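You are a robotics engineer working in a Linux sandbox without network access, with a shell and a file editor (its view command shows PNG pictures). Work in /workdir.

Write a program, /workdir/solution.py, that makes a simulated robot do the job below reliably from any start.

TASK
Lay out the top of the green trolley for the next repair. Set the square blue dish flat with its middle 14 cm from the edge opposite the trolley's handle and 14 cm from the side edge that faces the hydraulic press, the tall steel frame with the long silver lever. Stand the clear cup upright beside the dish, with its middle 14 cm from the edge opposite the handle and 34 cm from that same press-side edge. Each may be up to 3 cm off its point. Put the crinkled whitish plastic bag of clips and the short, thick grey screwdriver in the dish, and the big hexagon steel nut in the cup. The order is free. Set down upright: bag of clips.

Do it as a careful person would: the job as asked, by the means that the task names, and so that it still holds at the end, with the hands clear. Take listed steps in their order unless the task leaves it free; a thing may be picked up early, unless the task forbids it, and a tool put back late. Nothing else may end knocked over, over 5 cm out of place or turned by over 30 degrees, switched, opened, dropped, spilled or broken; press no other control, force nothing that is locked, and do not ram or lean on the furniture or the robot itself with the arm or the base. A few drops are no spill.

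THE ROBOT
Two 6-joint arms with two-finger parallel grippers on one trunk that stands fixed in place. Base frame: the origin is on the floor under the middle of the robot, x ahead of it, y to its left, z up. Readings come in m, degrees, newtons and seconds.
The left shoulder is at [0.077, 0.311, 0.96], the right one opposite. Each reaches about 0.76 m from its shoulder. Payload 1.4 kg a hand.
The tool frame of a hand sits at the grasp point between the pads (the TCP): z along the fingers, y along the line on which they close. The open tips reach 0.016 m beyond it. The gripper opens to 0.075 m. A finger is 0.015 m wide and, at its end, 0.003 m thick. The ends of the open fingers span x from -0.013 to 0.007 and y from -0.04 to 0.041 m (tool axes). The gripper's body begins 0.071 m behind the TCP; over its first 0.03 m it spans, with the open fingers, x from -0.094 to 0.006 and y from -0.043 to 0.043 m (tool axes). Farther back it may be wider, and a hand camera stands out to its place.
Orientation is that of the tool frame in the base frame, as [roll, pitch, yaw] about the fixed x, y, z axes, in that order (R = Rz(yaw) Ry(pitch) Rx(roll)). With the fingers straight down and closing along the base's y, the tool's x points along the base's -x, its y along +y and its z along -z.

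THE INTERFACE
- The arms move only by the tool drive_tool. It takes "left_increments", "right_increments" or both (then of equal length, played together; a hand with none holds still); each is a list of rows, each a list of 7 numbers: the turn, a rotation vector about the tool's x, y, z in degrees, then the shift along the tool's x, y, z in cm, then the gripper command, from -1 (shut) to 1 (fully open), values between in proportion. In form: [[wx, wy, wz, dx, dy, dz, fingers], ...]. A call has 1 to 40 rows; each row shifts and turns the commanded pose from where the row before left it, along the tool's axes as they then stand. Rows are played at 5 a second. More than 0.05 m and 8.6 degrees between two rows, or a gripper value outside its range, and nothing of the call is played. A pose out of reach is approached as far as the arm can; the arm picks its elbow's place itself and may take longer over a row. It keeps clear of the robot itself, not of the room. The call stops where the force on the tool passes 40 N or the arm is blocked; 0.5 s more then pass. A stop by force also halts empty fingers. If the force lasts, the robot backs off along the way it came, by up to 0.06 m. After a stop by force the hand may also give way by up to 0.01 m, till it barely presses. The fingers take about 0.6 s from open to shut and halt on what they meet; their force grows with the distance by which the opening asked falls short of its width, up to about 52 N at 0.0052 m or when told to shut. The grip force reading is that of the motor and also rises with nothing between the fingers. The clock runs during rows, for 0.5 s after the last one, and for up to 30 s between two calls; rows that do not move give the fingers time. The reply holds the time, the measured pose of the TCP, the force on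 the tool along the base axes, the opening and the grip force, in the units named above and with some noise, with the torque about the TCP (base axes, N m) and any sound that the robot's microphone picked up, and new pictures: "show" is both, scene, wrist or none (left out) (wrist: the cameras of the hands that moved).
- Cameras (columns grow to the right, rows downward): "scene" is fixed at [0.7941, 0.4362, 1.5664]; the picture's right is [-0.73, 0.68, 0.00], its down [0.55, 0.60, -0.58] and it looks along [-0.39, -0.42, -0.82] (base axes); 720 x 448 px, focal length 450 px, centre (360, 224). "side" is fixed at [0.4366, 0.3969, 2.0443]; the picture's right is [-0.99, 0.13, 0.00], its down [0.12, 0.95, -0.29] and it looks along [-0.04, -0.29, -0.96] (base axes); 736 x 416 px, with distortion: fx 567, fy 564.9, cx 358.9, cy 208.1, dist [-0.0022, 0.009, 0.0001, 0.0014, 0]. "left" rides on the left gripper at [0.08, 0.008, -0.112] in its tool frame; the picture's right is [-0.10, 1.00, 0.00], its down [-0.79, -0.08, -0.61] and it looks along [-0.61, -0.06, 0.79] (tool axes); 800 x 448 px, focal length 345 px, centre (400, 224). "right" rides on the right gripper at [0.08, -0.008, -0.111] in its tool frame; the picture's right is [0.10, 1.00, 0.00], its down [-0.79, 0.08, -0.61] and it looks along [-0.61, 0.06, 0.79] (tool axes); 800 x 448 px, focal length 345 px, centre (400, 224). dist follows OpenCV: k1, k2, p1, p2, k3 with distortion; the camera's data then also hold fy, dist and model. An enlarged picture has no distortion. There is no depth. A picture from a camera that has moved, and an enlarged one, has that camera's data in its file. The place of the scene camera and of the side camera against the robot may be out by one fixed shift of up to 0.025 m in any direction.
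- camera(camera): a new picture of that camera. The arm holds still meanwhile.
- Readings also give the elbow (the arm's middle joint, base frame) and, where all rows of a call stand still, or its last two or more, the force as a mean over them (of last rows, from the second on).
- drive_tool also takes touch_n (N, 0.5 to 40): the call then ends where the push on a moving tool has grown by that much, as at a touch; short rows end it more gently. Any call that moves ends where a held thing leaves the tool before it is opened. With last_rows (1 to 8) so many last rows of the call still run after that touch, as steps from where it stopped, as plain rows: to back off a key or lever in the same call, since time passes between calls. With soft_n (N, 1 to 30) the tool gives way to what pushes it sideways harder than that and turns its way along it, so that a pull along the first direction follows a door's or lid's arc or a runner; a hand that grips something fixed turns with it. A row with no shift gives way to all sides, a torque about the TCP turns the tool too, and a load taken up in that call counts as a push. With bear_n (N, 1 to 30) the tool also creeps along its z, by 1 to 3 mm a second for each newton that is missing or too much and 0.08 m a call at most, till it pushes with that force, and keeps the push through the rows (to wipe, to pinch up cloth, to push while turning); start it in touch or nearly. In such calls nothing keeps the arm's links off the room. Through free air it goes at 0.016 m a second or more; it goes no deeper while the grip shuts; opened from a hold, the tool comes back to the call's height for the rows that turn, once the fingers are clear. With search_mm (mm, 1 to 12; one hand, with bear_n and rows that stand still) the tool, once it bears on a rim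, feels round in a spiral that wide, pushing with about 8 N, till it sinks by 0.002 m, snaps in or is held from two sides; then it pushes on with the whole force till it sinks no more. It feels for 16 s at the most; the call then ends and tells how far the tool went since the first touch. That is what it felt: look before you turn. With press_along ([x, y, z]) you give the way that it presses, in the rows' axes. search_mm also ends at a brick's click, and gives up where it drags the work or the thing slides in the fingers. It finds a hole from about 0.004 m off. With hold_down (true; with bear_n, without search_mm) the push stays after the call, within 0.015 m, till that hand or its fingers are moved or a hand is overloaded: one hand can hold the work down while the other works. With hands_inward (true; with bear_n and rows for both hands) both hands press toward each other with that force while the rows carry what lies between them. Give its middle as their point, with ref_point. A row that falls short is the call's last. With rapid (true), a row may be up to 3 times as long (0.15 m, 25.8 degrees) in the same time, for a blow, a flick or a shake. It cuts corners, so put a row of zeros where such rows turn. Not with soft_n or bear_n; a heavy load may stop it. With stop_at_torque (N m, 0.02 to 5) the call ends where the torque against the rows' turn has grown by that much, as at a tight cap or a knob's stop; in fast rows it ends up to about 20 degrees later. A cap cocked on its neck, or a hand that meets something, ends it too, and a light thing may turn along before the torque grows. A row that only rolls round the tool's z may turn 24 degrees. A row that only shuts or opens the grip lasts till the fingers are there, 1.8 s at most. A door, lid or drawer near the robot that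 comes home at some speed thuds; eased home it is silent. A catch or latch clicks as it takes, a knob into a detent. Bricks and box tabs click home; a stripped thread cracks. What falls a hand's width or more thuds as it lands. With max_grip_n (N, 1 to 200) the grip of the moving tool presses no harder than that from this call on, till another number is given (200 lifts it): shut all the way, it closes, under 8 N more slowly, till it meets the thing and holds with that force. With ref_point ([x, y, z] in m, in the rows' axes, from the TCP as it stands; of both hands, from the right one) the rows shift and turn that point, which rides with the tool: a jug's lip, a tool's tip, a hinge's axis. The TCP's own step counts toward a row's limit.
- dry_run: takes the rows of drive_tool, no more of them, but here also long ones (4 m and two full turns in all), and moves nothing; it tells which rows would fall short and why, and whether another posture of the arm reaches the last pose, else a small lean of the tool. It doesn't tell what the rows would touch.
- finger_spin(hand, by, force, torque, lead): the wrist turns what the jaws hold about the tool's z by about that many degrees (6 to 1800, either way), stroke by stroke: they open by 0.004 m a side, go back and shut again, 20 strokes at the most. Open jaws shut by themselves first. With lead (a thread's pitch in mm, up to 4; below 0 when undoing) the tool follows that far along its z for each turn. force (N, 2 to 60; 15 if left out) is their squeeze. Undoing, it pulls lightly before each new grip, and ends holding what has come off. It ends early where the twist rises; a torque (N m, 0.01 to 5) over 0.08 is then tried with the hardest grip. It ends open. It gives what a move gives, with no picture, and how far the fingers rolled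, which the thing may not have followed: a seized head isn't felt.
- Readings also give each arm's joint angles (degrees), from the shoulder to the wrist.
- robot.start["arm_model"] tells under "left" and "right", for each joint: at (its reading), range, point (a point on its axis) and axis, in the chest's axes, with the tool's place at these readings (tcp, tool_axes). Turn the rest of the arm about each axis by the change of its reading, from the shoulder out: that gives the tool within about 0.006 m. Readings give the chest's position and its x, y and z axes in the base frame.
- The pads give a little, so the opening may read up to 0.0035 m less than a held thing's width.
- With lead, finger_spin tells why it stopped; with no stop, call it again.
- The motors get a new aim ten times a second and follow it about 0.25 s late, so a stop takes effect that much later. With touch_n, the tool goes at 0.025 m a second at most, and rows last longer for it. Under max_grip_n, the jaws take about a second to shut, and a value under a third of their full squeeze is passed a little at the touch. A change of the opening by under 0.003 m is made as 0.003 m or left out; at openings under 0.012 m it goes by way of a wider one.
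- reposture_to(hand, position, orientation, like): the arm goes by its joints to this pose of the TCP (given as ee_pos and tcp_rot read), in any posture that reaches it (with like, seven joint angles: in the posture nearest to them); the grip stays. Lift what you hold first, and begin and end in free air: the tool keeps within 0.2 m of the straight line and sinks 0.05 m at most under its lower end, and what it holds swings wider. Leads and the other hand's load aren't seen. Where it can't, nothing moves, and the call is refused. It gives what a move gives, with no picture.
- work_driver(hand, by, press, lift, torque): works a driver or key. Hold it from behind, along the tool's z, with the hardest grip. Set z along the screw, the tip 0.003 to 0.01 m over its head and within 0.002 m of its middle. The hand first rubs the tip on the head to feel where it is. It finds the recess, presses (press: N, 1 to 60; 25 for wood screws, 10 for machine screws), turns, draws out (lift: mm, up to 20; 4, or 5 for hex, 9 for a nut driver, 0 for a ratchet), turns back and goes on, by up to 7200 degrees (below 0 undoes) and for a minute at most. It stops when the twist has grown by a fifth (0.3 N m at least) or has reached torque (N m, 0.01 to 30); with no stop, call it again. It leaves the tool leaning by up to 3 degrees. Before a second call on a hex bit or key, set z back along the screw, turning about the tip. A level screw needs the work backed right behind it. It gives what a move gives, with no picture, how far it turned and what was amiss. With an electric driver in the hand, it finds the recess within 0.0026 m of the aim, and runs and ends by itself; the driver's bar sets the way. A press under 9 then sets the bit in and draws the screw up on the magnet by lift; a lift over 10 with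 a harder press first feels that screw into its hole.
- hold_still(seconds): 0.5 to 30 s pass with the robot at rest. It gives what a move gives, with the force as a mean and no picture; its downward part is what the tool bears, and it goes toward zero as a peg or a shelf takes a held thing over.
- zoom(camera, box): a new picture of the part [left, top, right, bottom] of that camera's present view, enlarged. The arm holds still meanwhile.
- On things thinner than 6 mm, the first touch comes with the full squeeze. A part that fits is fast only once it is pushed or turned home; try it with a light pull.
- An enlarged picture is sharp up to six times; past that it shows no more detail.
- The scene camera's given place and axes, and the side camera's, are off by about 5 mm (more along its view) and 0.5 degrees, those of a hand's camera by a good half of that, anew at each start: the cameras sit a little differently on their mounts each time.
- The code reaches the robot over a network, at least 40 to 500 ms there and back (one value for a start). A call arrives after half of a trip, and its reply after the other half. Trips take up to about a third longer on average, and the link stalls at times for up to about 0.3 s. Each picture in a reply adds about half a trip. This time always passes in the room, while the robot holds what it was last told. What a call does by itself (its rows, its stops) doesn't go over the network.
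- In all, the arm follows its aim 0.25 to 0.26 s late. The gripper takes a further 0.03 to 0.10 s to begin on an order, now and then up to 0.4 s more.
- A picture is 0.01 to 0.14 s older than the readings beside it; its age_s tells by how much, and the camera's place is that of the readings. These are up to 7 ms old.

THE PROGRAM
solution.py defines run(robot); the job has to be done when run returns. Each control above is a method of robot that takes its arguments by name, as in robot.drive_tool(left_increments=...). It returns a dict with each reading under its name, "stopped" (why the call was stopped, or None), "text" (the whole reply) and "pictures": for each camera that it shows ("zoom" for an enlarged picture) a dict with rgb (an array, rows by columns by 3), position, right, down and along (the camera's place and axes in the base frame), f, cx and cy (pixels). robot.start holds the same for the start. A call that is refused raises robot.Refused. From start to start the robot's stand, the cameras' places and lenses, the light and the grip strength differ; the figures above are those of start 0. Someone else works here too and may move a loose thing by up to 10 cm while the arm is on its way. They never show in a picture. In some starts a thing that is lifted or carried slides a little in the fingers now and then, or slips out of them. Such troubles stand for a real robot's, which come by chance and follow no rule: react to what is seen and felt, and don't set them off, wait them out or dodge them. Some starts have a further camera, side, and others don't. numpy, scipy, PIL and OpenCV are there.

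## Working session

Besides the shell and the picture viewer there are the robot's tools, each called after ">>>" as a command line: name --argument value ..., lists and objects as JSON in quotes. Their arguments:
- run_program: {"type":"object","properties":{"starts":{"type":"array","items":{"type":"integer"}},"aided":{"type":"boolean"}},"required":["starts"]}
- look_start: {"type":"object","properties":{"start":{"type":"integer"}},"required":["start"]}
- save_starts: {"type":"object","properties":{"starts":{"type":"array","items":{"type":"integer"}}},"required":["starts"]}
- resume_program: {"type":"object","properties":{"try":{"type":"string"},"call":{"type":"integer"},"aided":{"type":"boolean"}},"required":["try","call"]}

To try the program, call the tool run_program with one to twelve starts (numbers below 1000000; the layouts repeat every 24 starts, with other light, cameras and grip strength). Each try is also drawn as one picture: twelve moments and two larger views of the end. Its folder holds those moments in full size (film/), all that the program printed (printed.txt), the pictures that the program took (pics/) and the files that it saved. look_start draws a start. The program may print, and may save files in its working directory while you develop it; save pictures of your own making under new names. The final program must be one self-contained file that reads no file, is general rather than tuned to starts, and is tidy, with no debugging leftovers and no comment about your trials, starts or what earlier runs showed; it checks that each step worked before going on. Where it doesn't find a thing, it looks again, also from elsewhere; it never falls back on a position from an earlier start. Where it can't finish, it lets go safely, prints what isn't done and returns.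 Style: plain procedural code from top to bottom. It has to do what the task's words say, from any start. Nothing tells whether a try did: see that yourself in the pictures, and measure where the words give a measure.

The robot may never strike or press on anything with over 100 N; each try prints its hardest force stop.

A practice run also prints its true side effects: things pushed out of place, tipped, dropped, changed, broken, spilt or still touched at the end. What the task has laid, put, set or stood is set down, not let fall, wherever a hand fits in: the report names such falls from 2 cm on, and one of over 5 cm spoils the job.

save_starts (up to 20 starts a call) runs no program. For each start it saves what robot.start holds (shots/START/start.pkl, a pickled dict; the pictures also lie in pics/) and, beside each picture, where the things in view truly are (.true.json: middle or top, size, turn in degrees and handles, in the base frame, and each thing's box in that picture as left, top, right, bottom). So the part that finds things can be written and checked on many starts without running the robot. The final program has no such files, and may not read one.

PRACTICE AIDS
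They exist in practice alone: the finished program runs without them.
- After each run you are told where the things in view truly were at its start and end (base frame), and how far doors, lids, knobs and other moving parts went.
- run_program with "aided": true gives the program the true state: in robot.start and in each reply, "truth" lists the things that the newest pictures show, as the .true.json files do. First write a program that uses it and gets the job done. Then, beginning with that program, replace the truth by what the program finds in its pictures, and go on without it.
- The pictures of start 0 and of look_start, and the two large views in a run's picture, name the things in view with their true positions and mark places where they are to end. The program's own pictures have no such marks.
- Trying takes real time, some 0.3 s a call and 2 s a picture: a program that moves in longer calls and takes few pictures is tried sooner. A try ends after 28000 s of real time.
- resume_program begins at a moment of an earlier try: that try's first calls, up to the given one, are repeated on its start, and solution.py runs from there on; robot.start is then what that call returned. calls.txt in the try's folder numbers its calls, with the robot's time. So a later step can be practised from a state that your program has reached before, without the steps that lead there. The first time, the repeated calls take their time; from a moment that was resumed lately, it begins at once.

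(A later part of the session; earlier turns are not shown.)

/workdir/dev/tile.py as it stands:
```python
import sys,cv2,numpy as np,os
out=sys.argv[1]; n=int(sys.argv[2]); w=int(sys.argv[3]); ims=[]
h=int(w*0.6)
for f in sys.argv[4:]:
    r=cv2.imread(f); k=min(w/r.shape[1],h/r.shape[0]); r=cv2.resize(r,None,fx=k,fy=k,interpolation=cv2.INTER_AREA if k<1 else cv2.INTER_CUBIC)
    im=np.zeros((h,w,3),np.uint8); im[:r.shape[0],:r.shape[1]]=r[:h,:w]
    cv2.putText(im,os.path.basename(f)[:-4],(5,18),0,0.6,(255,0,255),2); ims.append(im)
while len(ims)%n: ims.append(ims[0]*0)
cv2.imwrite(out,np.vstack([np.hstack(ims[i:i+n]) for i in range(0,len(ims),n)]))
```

View /workdir/dev/t.png

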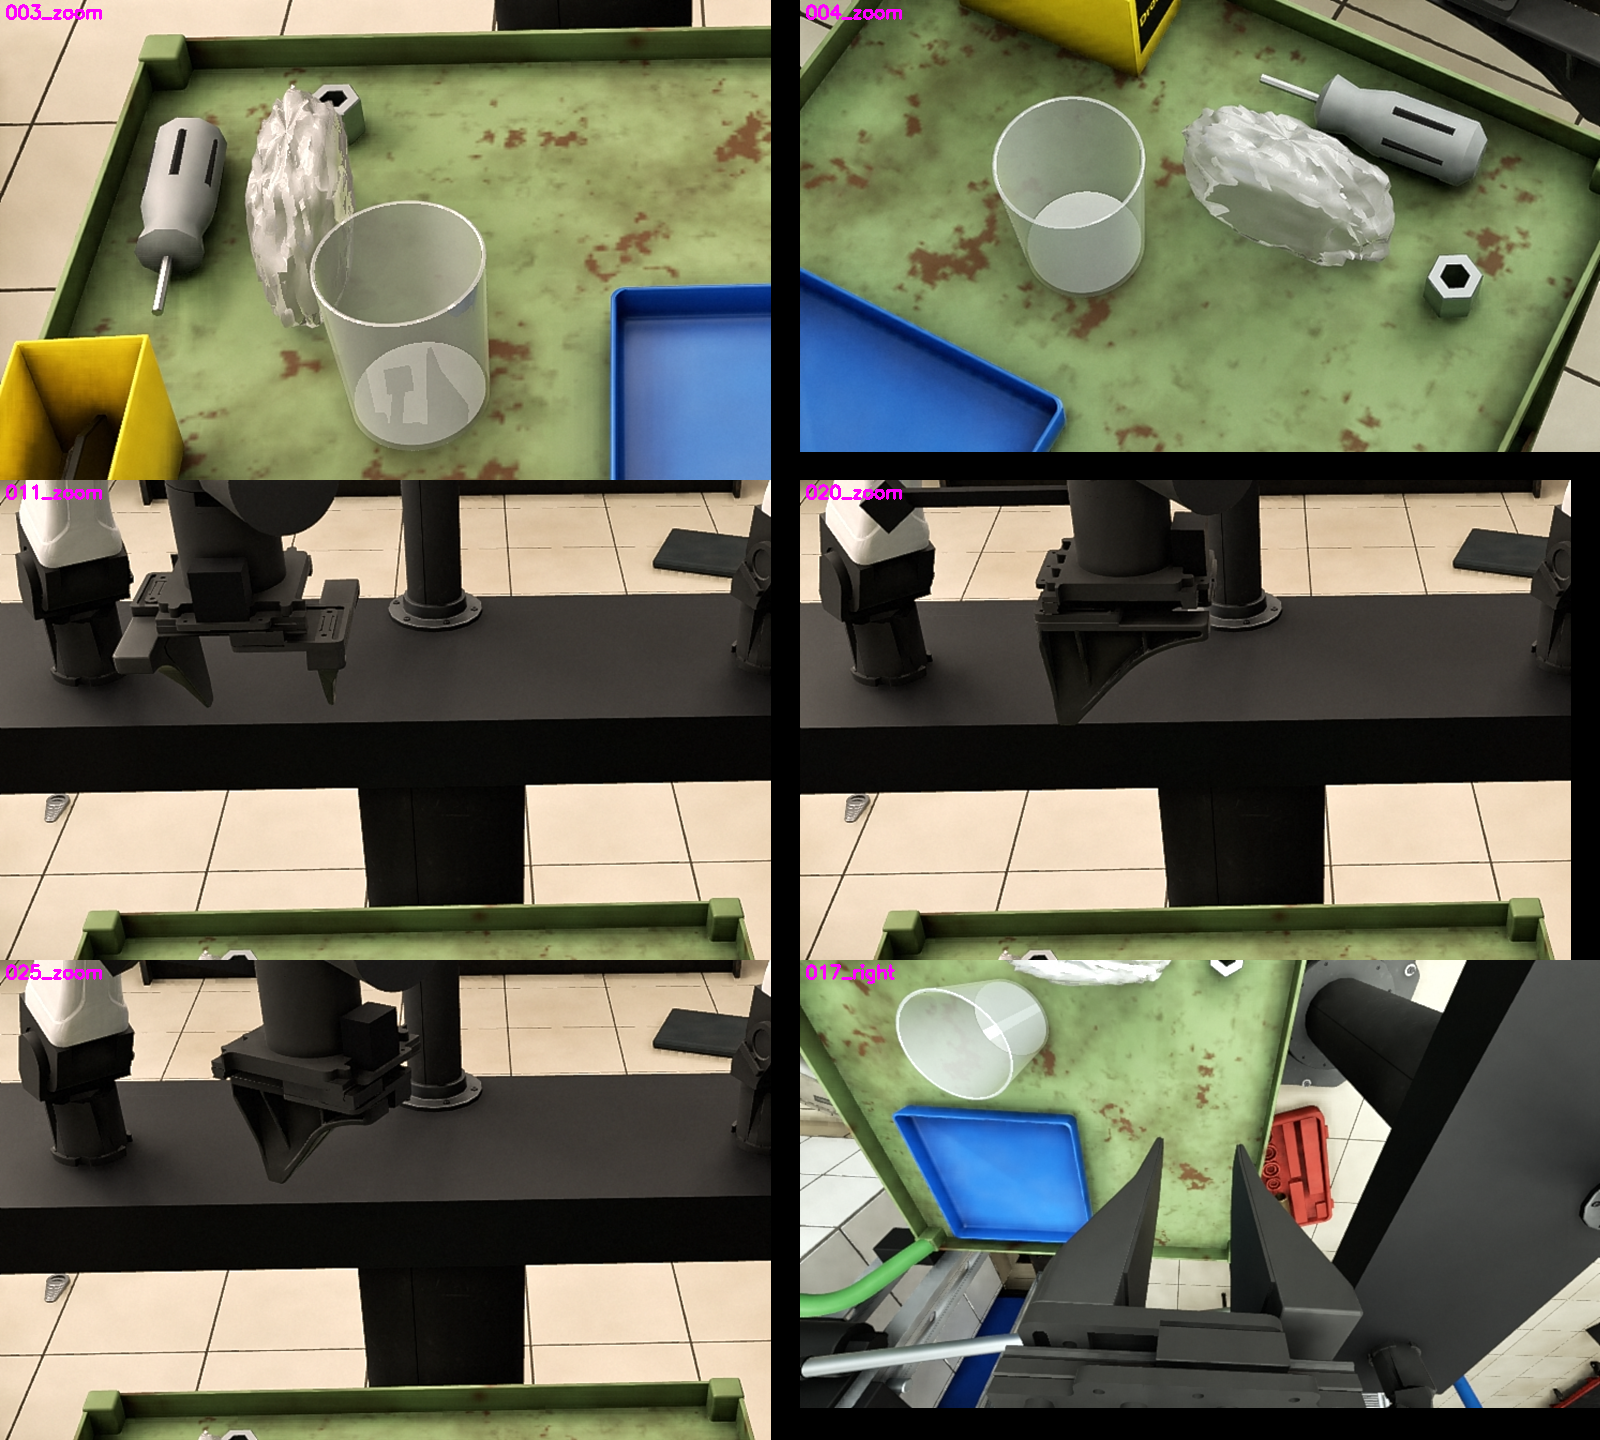

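```bash
cd /workdir; cat > dev/kin.py <<'E'
import numpy as np, pickle
from scipy.spatial.transform import Rotation as Ro
J=[0,1,3,4,5,6]
def rot(v): return Ro.from_rotvec(v).as_matrix()
def fk(m,q):
    R=np.eye(3); t=np.zeros(3); ax=[];pt=[]
    for j,a in zip(J,q):
        w=np.array(m['axis'][j]); w=w/np.linalg.norm(w); p=np.array(m['point'][j])
        ax.append(R@w); pt.append(R@p+t)
        Q=rot(w*np.radians(a-m['at'][j]))
        t=R@(p-Q@p)+t; R=R@Q
    ch=np.array([0,0,0.96])
    return R@np.array(m['tcp'])+t+ch,R@np.array(m['tool_axes']).T,np.array(ax),np.array(pt)+ch
def ik(m,p,R,q=None):
    lo,hi=np.array(m['range'])[J].T
    q=np.array(m['at'])[J] if q is None else np.array(q,float)
    for i in range(60):
        P,Q,ax,pt=fk(m,q)
        e=np.r_[p-P,0.2*Ro.from_matrix(R@Q.T).as_rotvec()]
        if np.linalg.norm(e)<2e-4: break
        Jm=np.vstack([np.cross(ax,P-pt).T,0.2*ax.T])
        d=np.degrees(np.linalg.solve(Jm.T@Jm+2e-4*np.eye(6),Jm.T@e))
        q=np.clip(q+d*min(1,20/np.abs(d).max()),lo,hi)
    return q,np.linalg.norm(e),np.minimum(q-lo,hi-q)
DOWN=np.diag([-1.,1,-1])
def ori(yaw,pitch=0,roll=0):
    return Ro.from_euler('ZYX',[yaw,-pitch,roll],degrees=True).as_matrix()@DOWN
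if __name__=='__main__':
    s=pickle.load(open('/workdir/shots/2/start.pkl','rb')); M=s['arm_model']
    np.set_printoptions(precision=3,suppress=True,linewidth=200)
    print(fk(M['right'],[39.7, 28.4, 65.5, 86.4, 89.8, -49.8])[:2])
    for name,h,P in [('bag','right',(0.499,-0.151,0.80)),('bag far','right',(0.6,-0.151,0.80)),('screw','right',(0.46,-0.228,0.745)),('nut','right',(0.34,-0.1,0.745)),('cup','right',(0.6,-0.12,0.81)),('cupL','left',(0.6,-0.04,0.81)),('cupgoal','right',(0.405,-0.035,0.81)),('bag in dish','right',(0.405,0.125,0.85)),('bag in dish2','right',(0.405,0.205,0.85)),('screw in dish','right',(0.385,0.115,0.75)),('dish','left',(0.55,0.12,0.745)),('dish goal','left',(0.305,0.165,0.745)),('dish L wall','left',(0.65,0.22,0.745))]:
        print(name,h,P)
        for yaw in (-90,-45,0,45,90,135):
            out=[]
            for pitch in (-10,0,10,20,30,40,50):
                q,e,mg=ik(M[h],np.array(P),ori(yaw,pitch))
                out.append('%3d/%3d'%(mg[2],np.delete(mg,2).min()) if e<1e-3 else '   -   ')
            print('   yaw',yaw,' '.join(out))
E
python3 dev/kin.py
```

```text
(array([ 0.362, -0.093,  0.995]), array([[-0.009, -1.   , -0.006],
       [-1.   ,  0.009, -0.001],
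       [ 0.001,  0.006, -1.   ]]))
bag right (0.499, -0.151, 0.8)
   yaw -90  79/ 17  75/ 14  69/ 10  62/  6  53/  0    -       -   
   yaw -45  47/ 16  59/ 26  69/ 35  77/ 42  83/ 49  84/ 50  79/ 40
   yaw 0    -     47/ 20  69/ 39  85/ 57  73/ 74  61/ 73  51/ 66
   yaw 45    -     48/ 21  69/ 39  84/ 55  75/ 71  63/ 68  54/ 63
   yaw 90  53/ 20  62/ 27  69/ 34  75/ 39  79/ 43  82/ 40  84/ 38
   yaw 135  83/ 10  77/  6  70/  3    -       -       -       -   
bag far right (0.6, -0.151, 0.8)
   yaw -90    -       -       -       -       -       -       -   
   yaw -45    -       -       -       -     32/ 27  48/ 40  58/ 41
   yaw 0    -       -       -     33/ 32  62/ 58  80/ 68  79/ 72
   yaw 45    -       -       -     28/ 28  58/ 52  75/ 66  85/ 61
   yaw 90    -       -       -       -       -       -     11/ 12
   yaw 135  32/  4    -       -       -       -       -       -   
screw right (0.46, -0.228, 0.745)
   yaw -90  76/ 28  76/ 24  78/ 19  81/ 14  86/  9  80/  2    -   
   yaw -45  74/ 35  85/ 45  78/ 55  71/ 62  64/ 60  59/ 52  54/ 42
   yaw 0  60/ 25  78/ 42  79/ 59  65/ 76  53/ 82  43/ 63  35/ 43
   yaw 45  66/ 29  81/ 44  78/ 58  67/ 71  57/ 69  49/ 62  42/ 55
   yaw 90  86/ 44  81/ 44  78/ 40  76/ 36  75/ 32  76/ 27  78/ 21
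   yaw 135  64/  2    -       -       -       -       -       -   
nut right (0.34, -0.1, 0.745)
   yaw -90  47/  3    -       -       -       -       -       -   
   yaw -45  65/ 49  62/ 44  59/ 40  57/ 35  57/ 30  58/ 24  61/ 17
   yaw 0  81/ 41  70/ 54  59/ 67  50/ 76  41/ 69  33/ 61  27/ 51
   yaw 45  85/ 38  72/ 53  59/ 68  48/ 84  37/ 73  28/ 54  20/ 32
   yaw 90  75/ 46  67/ 56  59/ 65  52/ 63  47/ 60  42/ 52  39/ 41
   yaw 135  58/ 30  57/ 25  59/ 20  61/ 15  65/  8  71/  1    -   
cup right (0.6, -0.12, 0.81)
   yaw -90    -       -       -       -       -       -       -   
   yaw -45    -       -       -       -       -     34/ 30  47/ 40
   yaw 0    -       -       -       -     56/ 53  75/ 67  83/ 71
   yaw 45    -       -       -       -     53/ 50  72/ 65  85/ 64
   yaw 90    -       -       -       -       -       -     11/ 14
   yaw 135    -       -       -       -       -       -       -   
cupL left (0.6, -0.04, 0.81)
   yaw -90    -       -       -       -       -       -       -   
   yaw -45    -       -       -       -       -     36/ 47  61/ 57
   yaw 0    -       -       -       -       -       -     49/ 51
   yaw 45    -       -       -       -       -       -       -   
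   yaw 90    -       -       -       -       -       -       -   
   yaw 135    -       -       -       -       -       -       -   
cupgoal right (0.405, -0.035, 0.81)
   yaw -90    -       -       -       -       -       -       -   
   yaw -45  74/ 30  78/ 33  80/ 35  82/ 33  82/ 29  82/ 25  80/ 19
   yaw 0  47/ 12  65/ 28  80/ 42  80/ 55  69/ 68  60/ 61  51/ 53
   yaw 45  35/  4  61/ 26  80/ 44  77/ 60  64/ 77  52/ 80  42/ 61
   yaw 90  56/ 17  69/ 29  80/ 40  83/ 50  75/ 60  67/ 53  61/ 44
   yaw 135  82/ 30  82/ 26  80/ 22  78/ 17  74/ 12  68/  6    -   
bag in dish right (0.405, 0.125, 0.85)
   yaw -90    -       -       -       -       -       -       -   
   yaw -45    -       -       -       -       -       -       -   
   yaw 0    -       -       -       -     46/ 32  61/ 47  73/ 46
   yaw 45    -       -       -     36/ 29  64/ 53  82/ 73  76/ 81
   yaw 90    -       -       -     25/ 19  54/ 41  71/ 59  84/ 54
   yaw 135    -       -       -       -       -       -       -   
bag in dish2 right (0.405, 0.205, 0.85)
   yaw -90    -       -       -       -       -       -       -   
   yaw -45    -       -       -       -       -       -       -   
   yaw 0    -       -       -       -       -       -     13/ 29
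   yaw 45    -       -       -       -       -     52/ 59  72/ 67
   yaw 90    -       -       -       -       -     37/ 45  60/ 58
   yaw 135    -       -       -       -       -       -       -   
screw in dish right (0.385, 0.115, 0.75)
   yaw -90    -       -       -       -       -       -       -   
   yaw -45  36/ 22  36/ 20  32/ 17  22/ 10    -       -       -   
   yaw 0    -       -     30/ 23  53/ 41  66/ 54  76/ 54  84/ 45
   yaw 45    -       -     29/ 27  61/ 53  80/ 64  78/ 68  67/ 62
   yaw 90    -       -     30/ 25  57/ 46  73/ 61  85/ 61  78/ 54
   yaw 135    -     20/ 12  32/ 19  36/ 22  37/ 22  36/ 21  29/ 15
dish left (0.55, 0.12, 0.745)
   yaw -90    -       -     37/ 25  49/ 33  56/ 40  61/ 43  64/ 38
   yaw -45    -       -     36/ 30  63/ 52  79/ 63  80/ 67  70/ 65
   yaw 0    -       -     36/ 30  63/ 53  80/ 63  78/ 67  68/ 65
   yaw 45    -       -     37/ 25  51/ 36  60/ 44  66/ 49  71/ 40
   yaw 90  55/ 15  49/ 12  38/  9    -       -       -       -   
   yaw 135    -       -       -       -       -       -       -   
dish goal left (0.305, 0.165, 0.745)
   yaw -90  54/ 57  48/ 64  42/ 59  37/ 55  33/ 50  31/ 46  30/ 38
   yaw -45  64/ 49  53/ 62  42/ 76  32/ 82  22/ 67  13/ 47   6/ 21
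   yaw 0  62/ 50  52/ 63  42/ 75  33/ 78  24/ 71  16/ 55  10/ 34
   yaw 45  50/ 57  45/ 52  42/ 47  39/ 41  38/ 35  38/ 29  40/ 20
   yaw 90  34/ 13  37/  7  41/  1    -       -       -       -   
   yaw 135    -       -       -       -       -       -       -   
dish L wall left (0.65, 0.22, 0.745)
   yaw -90    -       -       -       -       -       -       -   
   yaw -45    -       -       -       -     29/ 38  55/ 49  69/ 53
   yaw 0    -       -       -       -     45/ 46  67/ 55  82/ 58
   yaw 45    -       -       -       -       -     36/ 40  52/ 45
   yaw 90    -       -       -       -       -       -       -   
   yaw 135    -       -       -       -       -       -       -   
```

```bash
cd /workdir; python3 - <<'E'
import sys; sys.path.insert(0,'dev')
from kin import *
s=pickle.load(open('/workdir/shots/4/start.pkl','rb')); M=s['arm_model']
for P in ([0.62,-0.1,1.1],[0.65,-0.1,1.15],[0.6,-0.1,1.05]):
  for r in (0,90,-90):
    print(P,r,ik(M['right'],np.array(P),ori(0,90)@rot([0,0,np.radians(r)])))
E
cat > dev/exp_head.py <<'E'
import numpy as np, pickle, time
from scipy.spatial.transform import Rotation as Ro
DOWN=np.diag([-1.,1,-1])
def rot(v): return Ro.from_rotvec(v).as_matrix()
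def ori(yaw,pitch=0,roll=0):
    return Ro.from_euler('ZYX',[yaw,-pitch,roll],degrees=True).as_matrix()@DOWN
def pose(r,h):
    return np.array(r[h+'_ee_pos']),Ro.from_euler('xyz',r[h+'_tcp_rot'],degrees=True).as_matrix()
def rows_to(p0,R0,p1,R1,g,step=0.03,ang=7):
    rv=Ro.from_matrix(R0.T@R1).as_rotvec()
    n=int(max(1,np.ceil(np.linalg.norm(p1-p0)/step),np.ceil(np.degrees(np.linalg.norm(rv))/ang)))
    out=[]
    for i in range(n):
        R=R0@Ro.from_rotvec(rv*i/n).as_matrix()
        out.append([*np.degrees(rv/n),*(R.T@(p1-p0)/n*100),g])
    return [[float(x) for x in r] for r in out]
def proj(c,P):
    d=np.array(P)-c['position']
    return c['cx']+c['f']*d@c['right']/(d@c['along']),c['cy']+c['f']*d@c['down']/(d@c['along']),d@c['along']
LOG=[]
def log(tag,r):
    LOG.append((tag,r)); pickle.dump(LOG,open('log.pkl','wb'))
def zoom(robot,cam,P,size,tag=''):
    c=robot.start['pictures'][cam]
    u,v,z=proj(c,P); s=c['f']*size/z/2
    H,W=c['rgb'].shape[:2]
    box=[max(0,u-s*W/H),max(0,v-s),min(W,u+s*W/H),min(H,v+s)]
    r=robot.zoom(camera=cam,box=[int(b) for b in box]); log('zoom '+cam+' '+tag,r)
    return r
CMD={}
def go(robot,h,p,R,g,step=0.03,**kw):
    p=np.array(p,float)
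    if h not in CMD: CMD[h]=pose(robot.start,h)
    r=robot.drive_tool(**{h+'_increments':rows_to(*CMD[h],p,R,g,step)},**kw)
    CMD[h]=(p,R); P,Q=pose(r,h)
    print(h,'t',r['clock'],'cmd',p.round(4),'err mm',((P-p)*1000).round(1),'deg',Ro.from_matrix(Q@R.T).as_rotvec(degrees=True).round(1),'F',r[h+'_contact_force'],'gap',r[h+'_finger_gap'],r[h+'_grip_force'],r['stopped'],[l for l in r['text'].split('\n') if 'reach' in l or 'sound' in l or 'hear' in l])
    log('go '+h,r)
    return r
E
cat dev/exp_head.py > solution.py; cat >> solution.py <<'E'
def run(robot):
    log('start',robot.start)
    zoom(robot,'scene',[0.565,-0.015,0.75],0.6)
    zoom(robot,'side',[0.565,-0.015,0.75],0.62)
    P=np.array([0.62,-0.1,1.12])
    go(robot,'right',[0.45,-0.15,1.05],ori(0,45),1)
    for r,g in ((0,1),(0,-0.2),(90,-0.2),(-90,-0.2)):
        go(robot,'right',P,ori(0,90)@rot([0,0,np.radians(r)]),g)
        zoom(robot,'side',P-[0.04,0,0],0.16)
        zoom(robot,'side',P-[0.1,0,0],0.36)
    go(robot,'right',P,ori(0,90),1)
    go(robot,'right',[0.40,-0.15,1.0],ori(0,20),1,show='wrist')
    for p,o in (([0.35,-0.1,0.98],(0,0)),([0.40,-0.15,0.92],(0,0)),([0.45,-0.15,0.90],(0,10)),([0.5,-0.15,0.89],(0,25)),([0.55,-0.1,0.89],(20,30)),([0.45,0.0,0.88],(45,20)),([0.42,0.05,0.80],(45,25)),([0.42,0.05,0.76],(45,25)),([0.42,0.05,0.9],(45,25)),([0.33,-0.2,0.98],(0,0))):
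        go(robot,'right',p,ori(*o),1,show='wrist')
    for p,o in (([0.35,0.25,0.98],(0,0)),([0.40,0.12,0.92],(0,0)),([0.45,0.12,0.85],(-45,10)),([0.5,0.12,0.80],(-60,10)),([0.45,0.12,0.76],(-90,10)),([0.45,0.12,0.9],(-60,10))):
        go(robot,'left',p,ori(*o),1,show='wrist')
E
```

```text
[0.62, -0.1, 1.1] 0 (array([ 2.69284314e+01,  2.28309328e+01,  9.45651384e+01, -2.74105151e+01,
        1.16930062e+02, -4.56631474e-03]), np.float64(5.225603986659073e-05), array([146.07156861,  95.16906719,  80.43486163,  60.58948491,
        61.06993842, 117.99543369]))
[0.62, -0.1, 1.1] 90 (array([ 21.61730634,  22.22771747, 105.98781745, -38.22674761,
       111.62049431,  89.99916272]), np.float64(3.436845942338078e-05), array([151.38269366,  95.77228253,  69.01218255,  49.77325239,
        66.37950569,  28.00083728]))
[0.62, -0.1, 1.1] -90 (array([ 31.77841285,  30.21083095,  94.01953752, -34.2370965 ,
       121.77946019, -90.00095074]), np.float64(9.691725518714548e-06), array([141.22158715,  87.78916905,  80.98046248,  53.7629035 ,
        56.22053981,  27.99904926]))
[0.65, -0.1, 1.15] 0 (array([ 2.52661851e+01,  2.75960932e+01,  7.61906424e+01, -1.38003566e+01,
        1.15267517e+02, -3.74113875e-03]), np.float64(3.807717294926281e-05), array([147.73381491,  90.40390679,  74.19064239,  74.19964342,
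        62.73248279, 117.99625886]))
[0.65, -0.1, 1.15] 90 (array([ 20.21458338,  24.69100051,  90.47741242, -25.17490707,
       110.21782596,  89.99965496]), np.float64(6.007345590995873e-06), array([152.78541662,  93.30899949,  84.52258758,  62.82509293,
        67.78217404,  28.00034504]))
[0.65, -0.1, 1.15] -90 (array([ 29.92623806,  33.20736737,  77.60590373, -20.82041151,
       119.92703233, -90.00102883]), np.float64(1.2971314388662673e-05), array([143.07376194,  84.79263263,  75.60590373,  67.17958849,
        58.07296767,  27.99897117]))
[0.6, -0.1, 1.05] 0 (array([ 2.81528156e+01,  2.28601840e+01,  1.06592547e+02, -3.94603124e+01,
        1.18155137e+02, -1.30108990e-03]), np.float64(7.3871092539267e-06), array([144.84718437,  95.139816  ,  68.40745298,  48.53968757,
        59.8448629 , 117.99869891]))
[0.6, -0.1, 1.05] 90 (array([ 22.66026193,  24.29926488, 116.12491753, -50.429965  ,
       112.66347495,  89.99973938]), np.float64(3.0267809698236695e-06), array([150.33973807,  93.70073512,  58.87508247,  37.570035  ,
        65.33652505,  28.00026062]))
[0.6, -0.1, 1.05] -90 (array([ 33.1309567 ,  31.74966088, 104.25890228, -46.02270211,
       123.13162633, -90.00679396]), np.float64(3.893628094515339e-05), array([139.8690433 ,  86.25033912,  70.74109772,  41.97729789,
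        54.86837367,  27.99320604]))
```

>>> run_program --starts '[4]' --aided true

```text
start 4: the program ran to its end; ended at 49 s after 33 calls; force stops 0; side effects: none; picture: runs/004_start4/film.png
truly, at the start (base frame, m): weight tray middle [0.65, 0.12, 0.737], turned 0.0 degrees; tool trolley top tray top [0.565, -0.015, 0.725], turned 0.0 degrees; bag of clips middle [0.499, -0.151, 0.778], turned 90.0 degrees; weight tray top [0.65, 0.12, 0.728], turned 0.0 degrees; mixing cup middle [0.6, -0.08, 0.775], turned 0.0 degrees; nut middle [0.39, -0.15, 0.738], turned 0.0 degrees; stubby screwdriver middle [0.482, -0.228, 0.743], turned 4.0 degrees
truly, at the end (base frame, m): weight tray middle [0.65, 0.12, 0.737], turned 0.0 degrees; tool trolley top tray top [0.565, -0.015, 0.725], turned 0.0 degrees; bag of clips middle [0.499, -0.151, 0.778], turned 90.0 degrees; weight tray top [0.65, 0.12, 0.728], turned 0.0 degrees; mixing cup middle [0.6, -0.08, 0.775], turned 0.0 degrees; nut middle [0.39, -0.15, 0.738], turned 0.0 degrees; stubby screwdriver middle [0.482, -0.228, 0.743], turned 4.0 degrees; hydraulic press pump lever middle [0.706, 0.302, 0.87], turned to -0.0 degrees (shut 0.0, open 20.0); tool trolley middle [0.624, -0.013, 0.509], turned 0.0 degrees; open carton middle [0.695, -0.225, 0.792], turned 2.0 degrees; worn brake pad middle [0.695, -0.229, 0.751], turned 2.0 degrees
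truly, parts that move: hydraulic press pump lever turns from 0 (shut) to 20 (open) degrees: -0 at the start, -0 to -0 on the way, -0 at the end; hydraulic press release knob turns from 0 (shut) to 90 (open) degrees: 0 at the start, 0 to 0 on the way, 0 at the end
 0.1 -0.4] deg [-0.1  0.6  0.2] F [-5.2, -1.5, -1.4] gap 0.0296 0.0 None []
right t 9.6 cmd [ 0.62 -0.1   1.12] err mm [-0.6  0.8  4.4] deg [-0.2 -0.5  0. ] F [0.2, 0.3, 2.4] gap 0.0296 0.1 None []
right t 16.0 cmd [ 0.62 -0.1   1.12] err mm [-0.1 -2.   4.7] deg [ 0.4 -0.3 -0. ] F [3.0, 3.2, 1.6] gap 0.0296 0.1 None []
right t 19.6 cmd [ 0.62 -0.1   1.12] err mm [ 2.6  2.5 -4.1] deg [-0.5  0.2 -0.4] F [4.1, 2.9, -0.1] gap 0.075 0.0 None []
right t 22.2 cmd [ 0.4  -0.15  1.  ] err mm [-0.6  0.5  2.1] deg [ 0.1 -0.7  0.3] F [-1.3, 0.3, -0.3] gap 0.075 0.1 None []
right t 23.5 cmd [ 0.35 -0.1   0.98] err mm [ 0.  -2.2  1.6] deg [-0.3 -0.3  0.2] F [-6.2, -4.1, -3.3] gap 0.075 0.0 None []
right t 25.0 cmd [ 0.4  -0.15  0.92] err mm [1.  0.2 5.4] deg [-0.3 -0.7 -0.1] F [-1.4, 0.8, 1.3] gap 0.075 0.0 None []
right t 26.1 cmd [ 0.45 -0.15  0.9 ] err mm [-0.5  1.5  5.3] deg [ 0.3 -0.5  0.1] F [2.5, 0.9, 2.5] gap 0.075 0.1 None []
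right t 27.5 cmd [ 0.5  -0.15  0.89] err mm [-2.1  1.7 -5.8] deg [-0.2  1.  -0.2] F [1.4, 1.0, -1.3] gap 0.075 0.0 None []
right t 28.8 cmd [ 0.55 -0.1   0.89] err mm [-2.2 -2.8  3. ] deg [-0.3 -0.2 -0.4] F [-8.6, -3.0, -1.7] gap 0.075 0.0 None []
right t 30.5 cmd [0.45 0.   0.88] err mm [-0.8 -1.9  2.4] deg [ 0.2 -0.3 -0.4] F [-6.3, -3.7, -0.8] gap 0.075 0.0 None []
right t 32.1 cmd [0.42 0.05 0.8 ] err mm [0.3 1.2 6.4] deg [ 0.3 -0.1  0.3] F [5.2, 3.3, 1.0] gap 0.075 0.0 None []
right t 33.2 cmd [0.42 0.05 0.76] err mm [0.  1.4 5.7] deg [ 0.2 -0.1  0. ] F [-3.2, -3.2, 2.1] gap 0.075 0.1 None []
right t 34.9 cmd [0.42 0.05 0.9 ] err mm [-2.3 -2.9 -9.5] deg [-0.9  1.   0. ] F [0.2, -1.1, -2.4] gap 0.075 0.1 None []
right t 37.7 cmd [ 0.33 -0.2   0.98] err mm [ 0.9 -0.9 -1. ] deg [-0.2 -0.1  0.2] F [-3.4, -0.2, -1.8] gap 0.075 0.1 None []
left t 40.0 cmd [0.35 0.25 0.98] err mm [-2.8  0.7 -0.6] deg [ 0.   0.2 -0.1] F [-4.2, 1.0, -1.7] gap 0.075 0.0 None []
left t 42.0 cmd [0.4  0.12 0.92] err mm [-1.9  2.   3.2] deg [-0.1  0.2 -0.1] F [-6.7, 3.6, -2.2] gap 0.075 0.0 None []
left t 44.2 cmd [0.45 0.12 0.85] err mm [ 2.8 -0.6  6.9] deg [-0.1 -0.7  0.7] F [4.0, -0.8, 1.9] gap 0.075 0.0 None []
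left t 45.5 cmd [0.5  0.12 0.8 ] err mm [-0.9 -0.4  3.4] deg [ 0.1 -0.6  0.1] F [-8.2, 2.8, 0.3] gap 0.075 0.2 None []
left t 47.2 cmd [0.45 0.12 0.76] err mm [-2.3  4.3 -5.5] deg [0.6 0.7 0.5] F [5.8, -1.3, -1.2] gap 0.075 0.0 None []
left t 48.9 cmd [0.45 0.12 0.9 ] err mm [-1.4 -1.  -8.8] deg [ 0.1  1.1 -0.3] F [-4.1, 1.1, -3.1] gap 0.075 0.0 None []
```

```bash
cd /workdir; cat > dev/fing.py <<'E'
import pickle,cv2,numpy as np,sys
sys.path.insert(0,'dev')
from exp_head import pose,proj
L=pickle.load(open('runs/004_start4/log.pkl','rb'))
ims=[]
last=None
for i,(t,r) in enumerate(L):
    if t.startswith('go'): last=r
    if t.startswith('zoom side') and last is not None:
        c=r['pictures']['zoom']; p,R=pose(last,'right')
        # resample on the plane through the TCP
        a=R[:,2]; b=R[:,0] if abs(R[2,0])<0.5 else R[:,1]
        big=c['f']<2000
        k=0.0005 if big else 0.00022
        U,V=np.meshgrid((np.arange(736)-(600 if big else 600))*k,(np.arange(600)-300)*k)
        X=p+U[...,None]*a+V[...,None]*b-c['position']
        z=X@c['along']; im=cv2.remap(c['rgb'],np.float32(c['cx']+c['f']*(X@c['right'])/z),np.float32(c['cy']+c['f']*(X@c['down'])/z),cv2.INTER_LINEAR)
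        im=(255*(im/255.)**0.6).astype(np.uint8)
        st=0.02 if big else 0.01
        for n in range(-20,20):
            x=int(600+n*st/k); y=int(300+n*st/k)
            cv2.line(im,(x,0),(x,599),(255,0,0) if n==0 else (255,255,0),1); cv2.line(im,(0,y),(735,y),(255,0,0) if n==0 else (255,255,0),1)
        cv2.putText(im,'down=%s grid %d mm'%('x' if abs(R[2,0])<0.5 else 'y',st*1000),(5,25),0,0.8,(255,0,255),2)
        ims.append(im)
cv2.imwrite('dev/t.png',np.vstack([np.hstack([ims[2],ims[3]]),np.hstack([ims[4],ims[5]])])[...,::-1])
E
python3 dev/fing.py
```

```text
(no output)
```

View /workdir/dev/t.png

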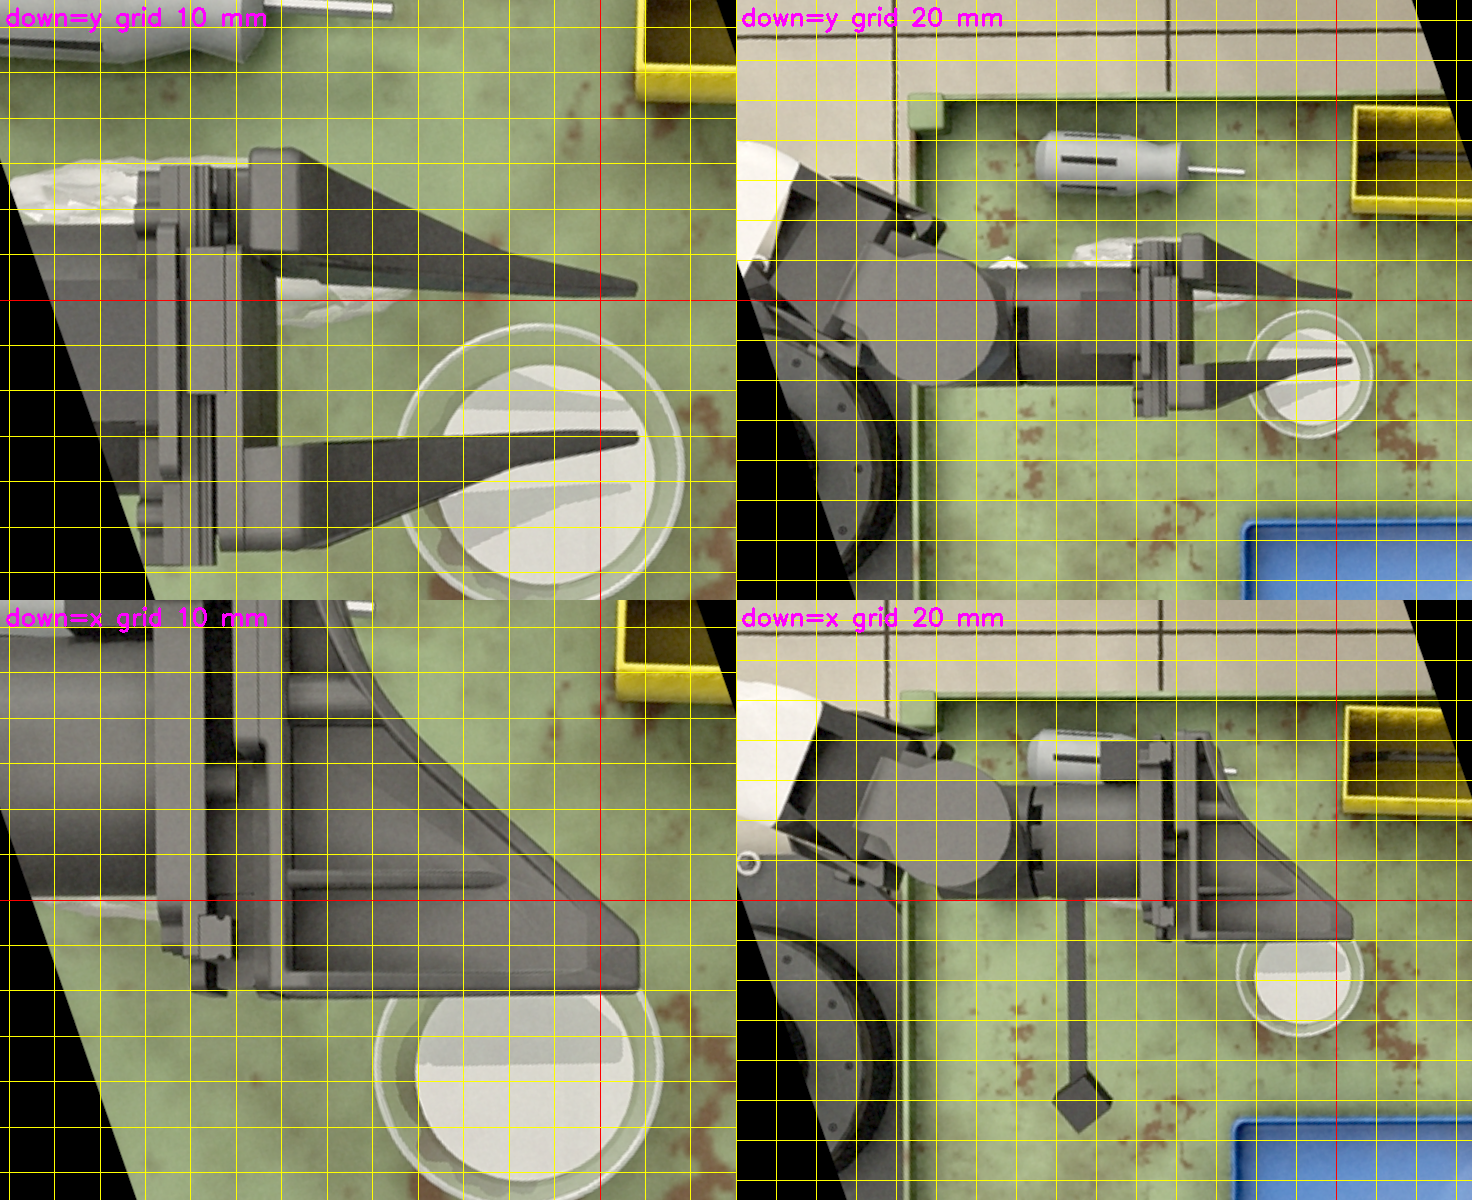

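```bash
cd /workdir; P=runs/004_start4/pics; ls $P/*.png | tr '\n' ' '; python3 dev/tile.py dev/t.png 3 600 $(ls $P/*_right.png | sed -n '3,10p') $(ls $P/*_left.png | sed -n '3,6p')
```

```text
runs/004_start4/pics/000_left.png runs/004_start4/pics/000_right.png runs/004_start4/pics/000_scene.png runs/004_start4/pics/000_side.png runs/004_start4/pics/001_zoom.png runs/004_start4/pics/002_zoom.png runs/004_start4/pics/005_zoom.png runs/004_start4/pics/006_zoom.png runs/004_start4/pics/009_zoom.png runs/004_start4/pics/010_zoom.png runs/004_start4/pics/012_zoom.png runs/004_start4/pics/013_zoom.png runs/004_start4/pics/016_zoom.png runs/004_start4/pics/017_zoom.png runs/004_start4/pics/019_right.png runs/004_start4/pics/021_right.png runs/004_start4/pics/022_right.png runs/004_start4/pics/023_right.png runs/004_start4/pics/024_right.png runs/004_start4/pics/026_right.png runs/004_start4/pics/027_right.png runs/004_start4/pics/028_right.png runs/004_start4/pics/029_right.png runs/004_start4/pics/031_right.png runs/004_start4/pics/032_right.png runs/004_start4/pics/033_left.png runs/004_start4/pics/035_left.png runs/004_start4/pics/036_left.png runs/004_start4/pics/037_left.png runs/004_start4/pics/039_left.png runs/004_start4/pics/040_left.png 
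```

View /workdir/dev/t.png

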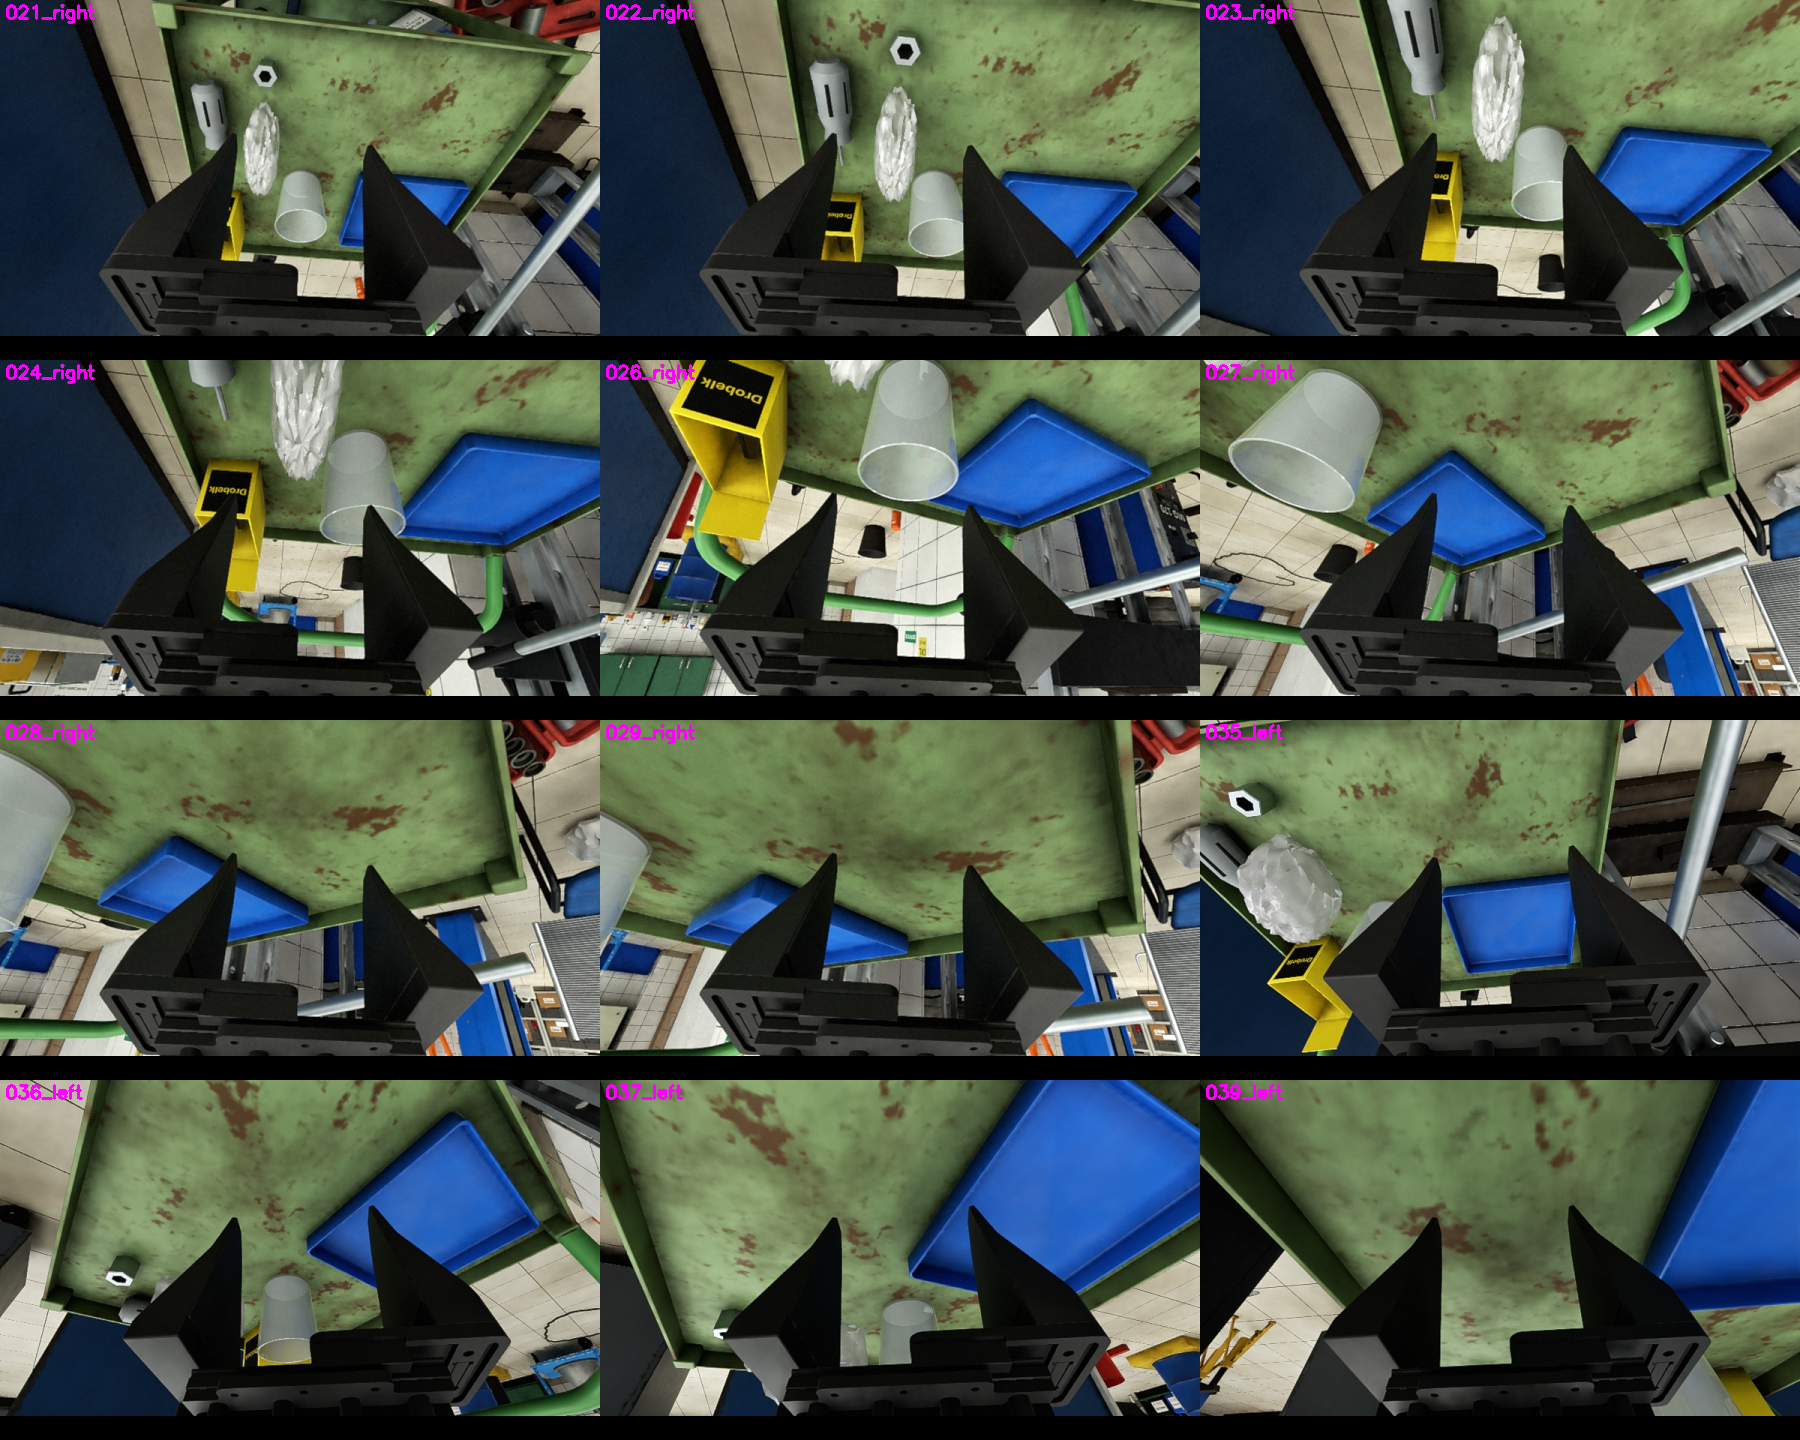

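```bash
cd /workdir; cat > dev/rect.py <<'E'
import pickle,cv2,numpy as np,sys
L=pickle.load(open('runs/004_start4/log.pkl','rb'))
ims=[]
for c,z0 in ((L[1][1]['pictures']['zoom'],0.725),(L[2][1]['pictures']['zoom'],0.755)):
    k=0.00075
    U,V=np.meshgrid((np.arange(900)-450)*k,(np.arange(1000)-400)*k)
    X=np.dstack([0.565+V,-0.015+U,z0+0*U])-c['position']
    z=X@c['along']; im=cv2.remap(c['rgb'],np.float32(c['cx']+c['f']*(X@c['right'])/z),np.float32(c['cy']+c['f']*(X@c['down'])/z),cv2.INTER_CUBIC)
    cv2.rectangle(im,(int(450-.27/k),int(400-.25/k)),(int(450+.27/k),int(400+.25/k)),(255,0,255),1)
    ims.append(im)
cv2.imwrite('dev/t.png',np.hstack(ims)[...,::-1])
E
python3 dev/rect.py; python3 - <<'E'
import json,glob
seen={}
for f in glob.glob('/workdir/shots/*/pics/*.true.json'):
    for t in json.load(open(f))['things']:
        seen.setdefault((t['name'],'top' in t),t)
for k,t in seen.items(): print(t)
import pickle
L=pickle.load(open('/workdir/runs/004_start4/log.pkl','rb'))
seen={}
for tag,r in L:
    for t in r.get('truth',[]) if isinstance(r.get('truth'),list) else []:
        seen.setdefault((t['name'],'top' in t),t)
print(type(L[-1][1]['truth']))
for k,t in seen.items():
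    if 'trolley' in k[0] or 'press' in k[0]: print(t)
E
```

```text
{'name': 'weight tray', 'centre': [0.6, 0.17, 0.737], 'size': [0.2, 0.2, 0.025], 'yaw': 0.0, 'tilt': 0, 'foot_top_z': [0.725, 0.75], 'box': [155, 265, 289, 391]}
{'name': 'tool trolley top tray', 'top': [0.515, 0.035, 0.725], 'size': [0.44, 0.48], 'yaw': 0.0}
{'name': 'bag of clips', 'centre': [0.449, -0.101, 0.778], 'size': [0.051, 0.136, 0.105], 'yaw': 90.0, 'tilt': 0, 'foot_top_z': [0.725, 0.83], 'box': [284, 158, 361, 197]}
{'name': 'weight tray', 'top': [0.6, 0.17, 0.728], 'size': [0.184, 0.184], 'yaw': 0.0}
{'name': 'mixing cup', 'centre': [0.55, -0.03, 0.775], 'size': [0.084, 0.082, 0.1], 'yaw': 0.0, 'tilt': 0, 'foot_top_z': [0.725, 0.825], 'box': [233, 177, 286, 238]}
{'name': 'nut', 'centre': [0.34, -0.1, 0.738], 'size': [0.033, 0.029, 0.027], 'yaw': 0.0, 'tilt': 0, 'foot_top_z': [0.725, 0.752], 'box': [375, 175, 391, 196]}
{'name': 'stubby screwdriver', 'centre': [0.432, -0.178, 0.743], 'size': [0.145, 0.042, 0.036], 'yaw': 4.0, 'tilt': 0, 'foot_top_z': [0.725, 0.761], 'box': [297, 132, 374, 155]}
{'name': 'hydraulic press pump lever', 'centre': [0.656, 0.352, 0.87], 'handles': [[0.375, 0.352, 0.82]], 'moves': 'turns', 'axis': [0.0, -1.0, 0.0], 'pivot': [0.965, 0.352, 0.925], 'now': -0.0, 'shut_open': [0.0, 20.0]}
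{'name': 'open carton', 'centre': [0.645, -0.225, 0.792], 'size': [0.13, 0.062, 0.135], 'yaw': 2.0, 'tilt': 0, 'foot_top_z': [0.725, 0.86], 'box': [199, 182, 273, 242]}
{'name': 'worn brake pad', 'centre': [0.645, -0.229, 0.751], 'size': [0.124, 0.045, 0.008], 'yaw': 2.0, 'tilt': 90, 'foot_top_z': [0.729, 0.774], 'box': [223, 197, 263, 231]}
<class 'list'>
{'name': 'tool trolley top tray', 'top': [0.565, -0.015, 0.725], 'size': [0.44, 0.48], 'yaw': 0.0}
{'name': 'tool trolley', 'centre': [0.624, -0.013, 0.509], 'size': [0.609, 0.541, 0.818], 'yaw': 0.0, 'tilt': 0, 'foot_top_z': [0.1, 0.918]}
{'name': 'hydraulic press pump lever', 'centre': [0.706, 0.302, 0.87], 'handles': [[0.425, 0.302, 0.82]], 'moves': 'turns', 'axis': [0.0, -1.0, 0.0], 'pivot': [1.015, 0.302, 0.925], 'now': -0.0, 'shut_open': [0.0, 20.0]}
{'name': 'hydraulic press release knob', 'centre': [0.869, 0.355, 0.85], 'handles': [[0.867, 0.355, 0.85]], 'moves': 'turns', 'axis': [-1.0, 0.0, 0.0], 'pivot': [0.875, 0.355, 0.85], 'now': 0.0, 'shut_open': [0.0, 90.0]}
```

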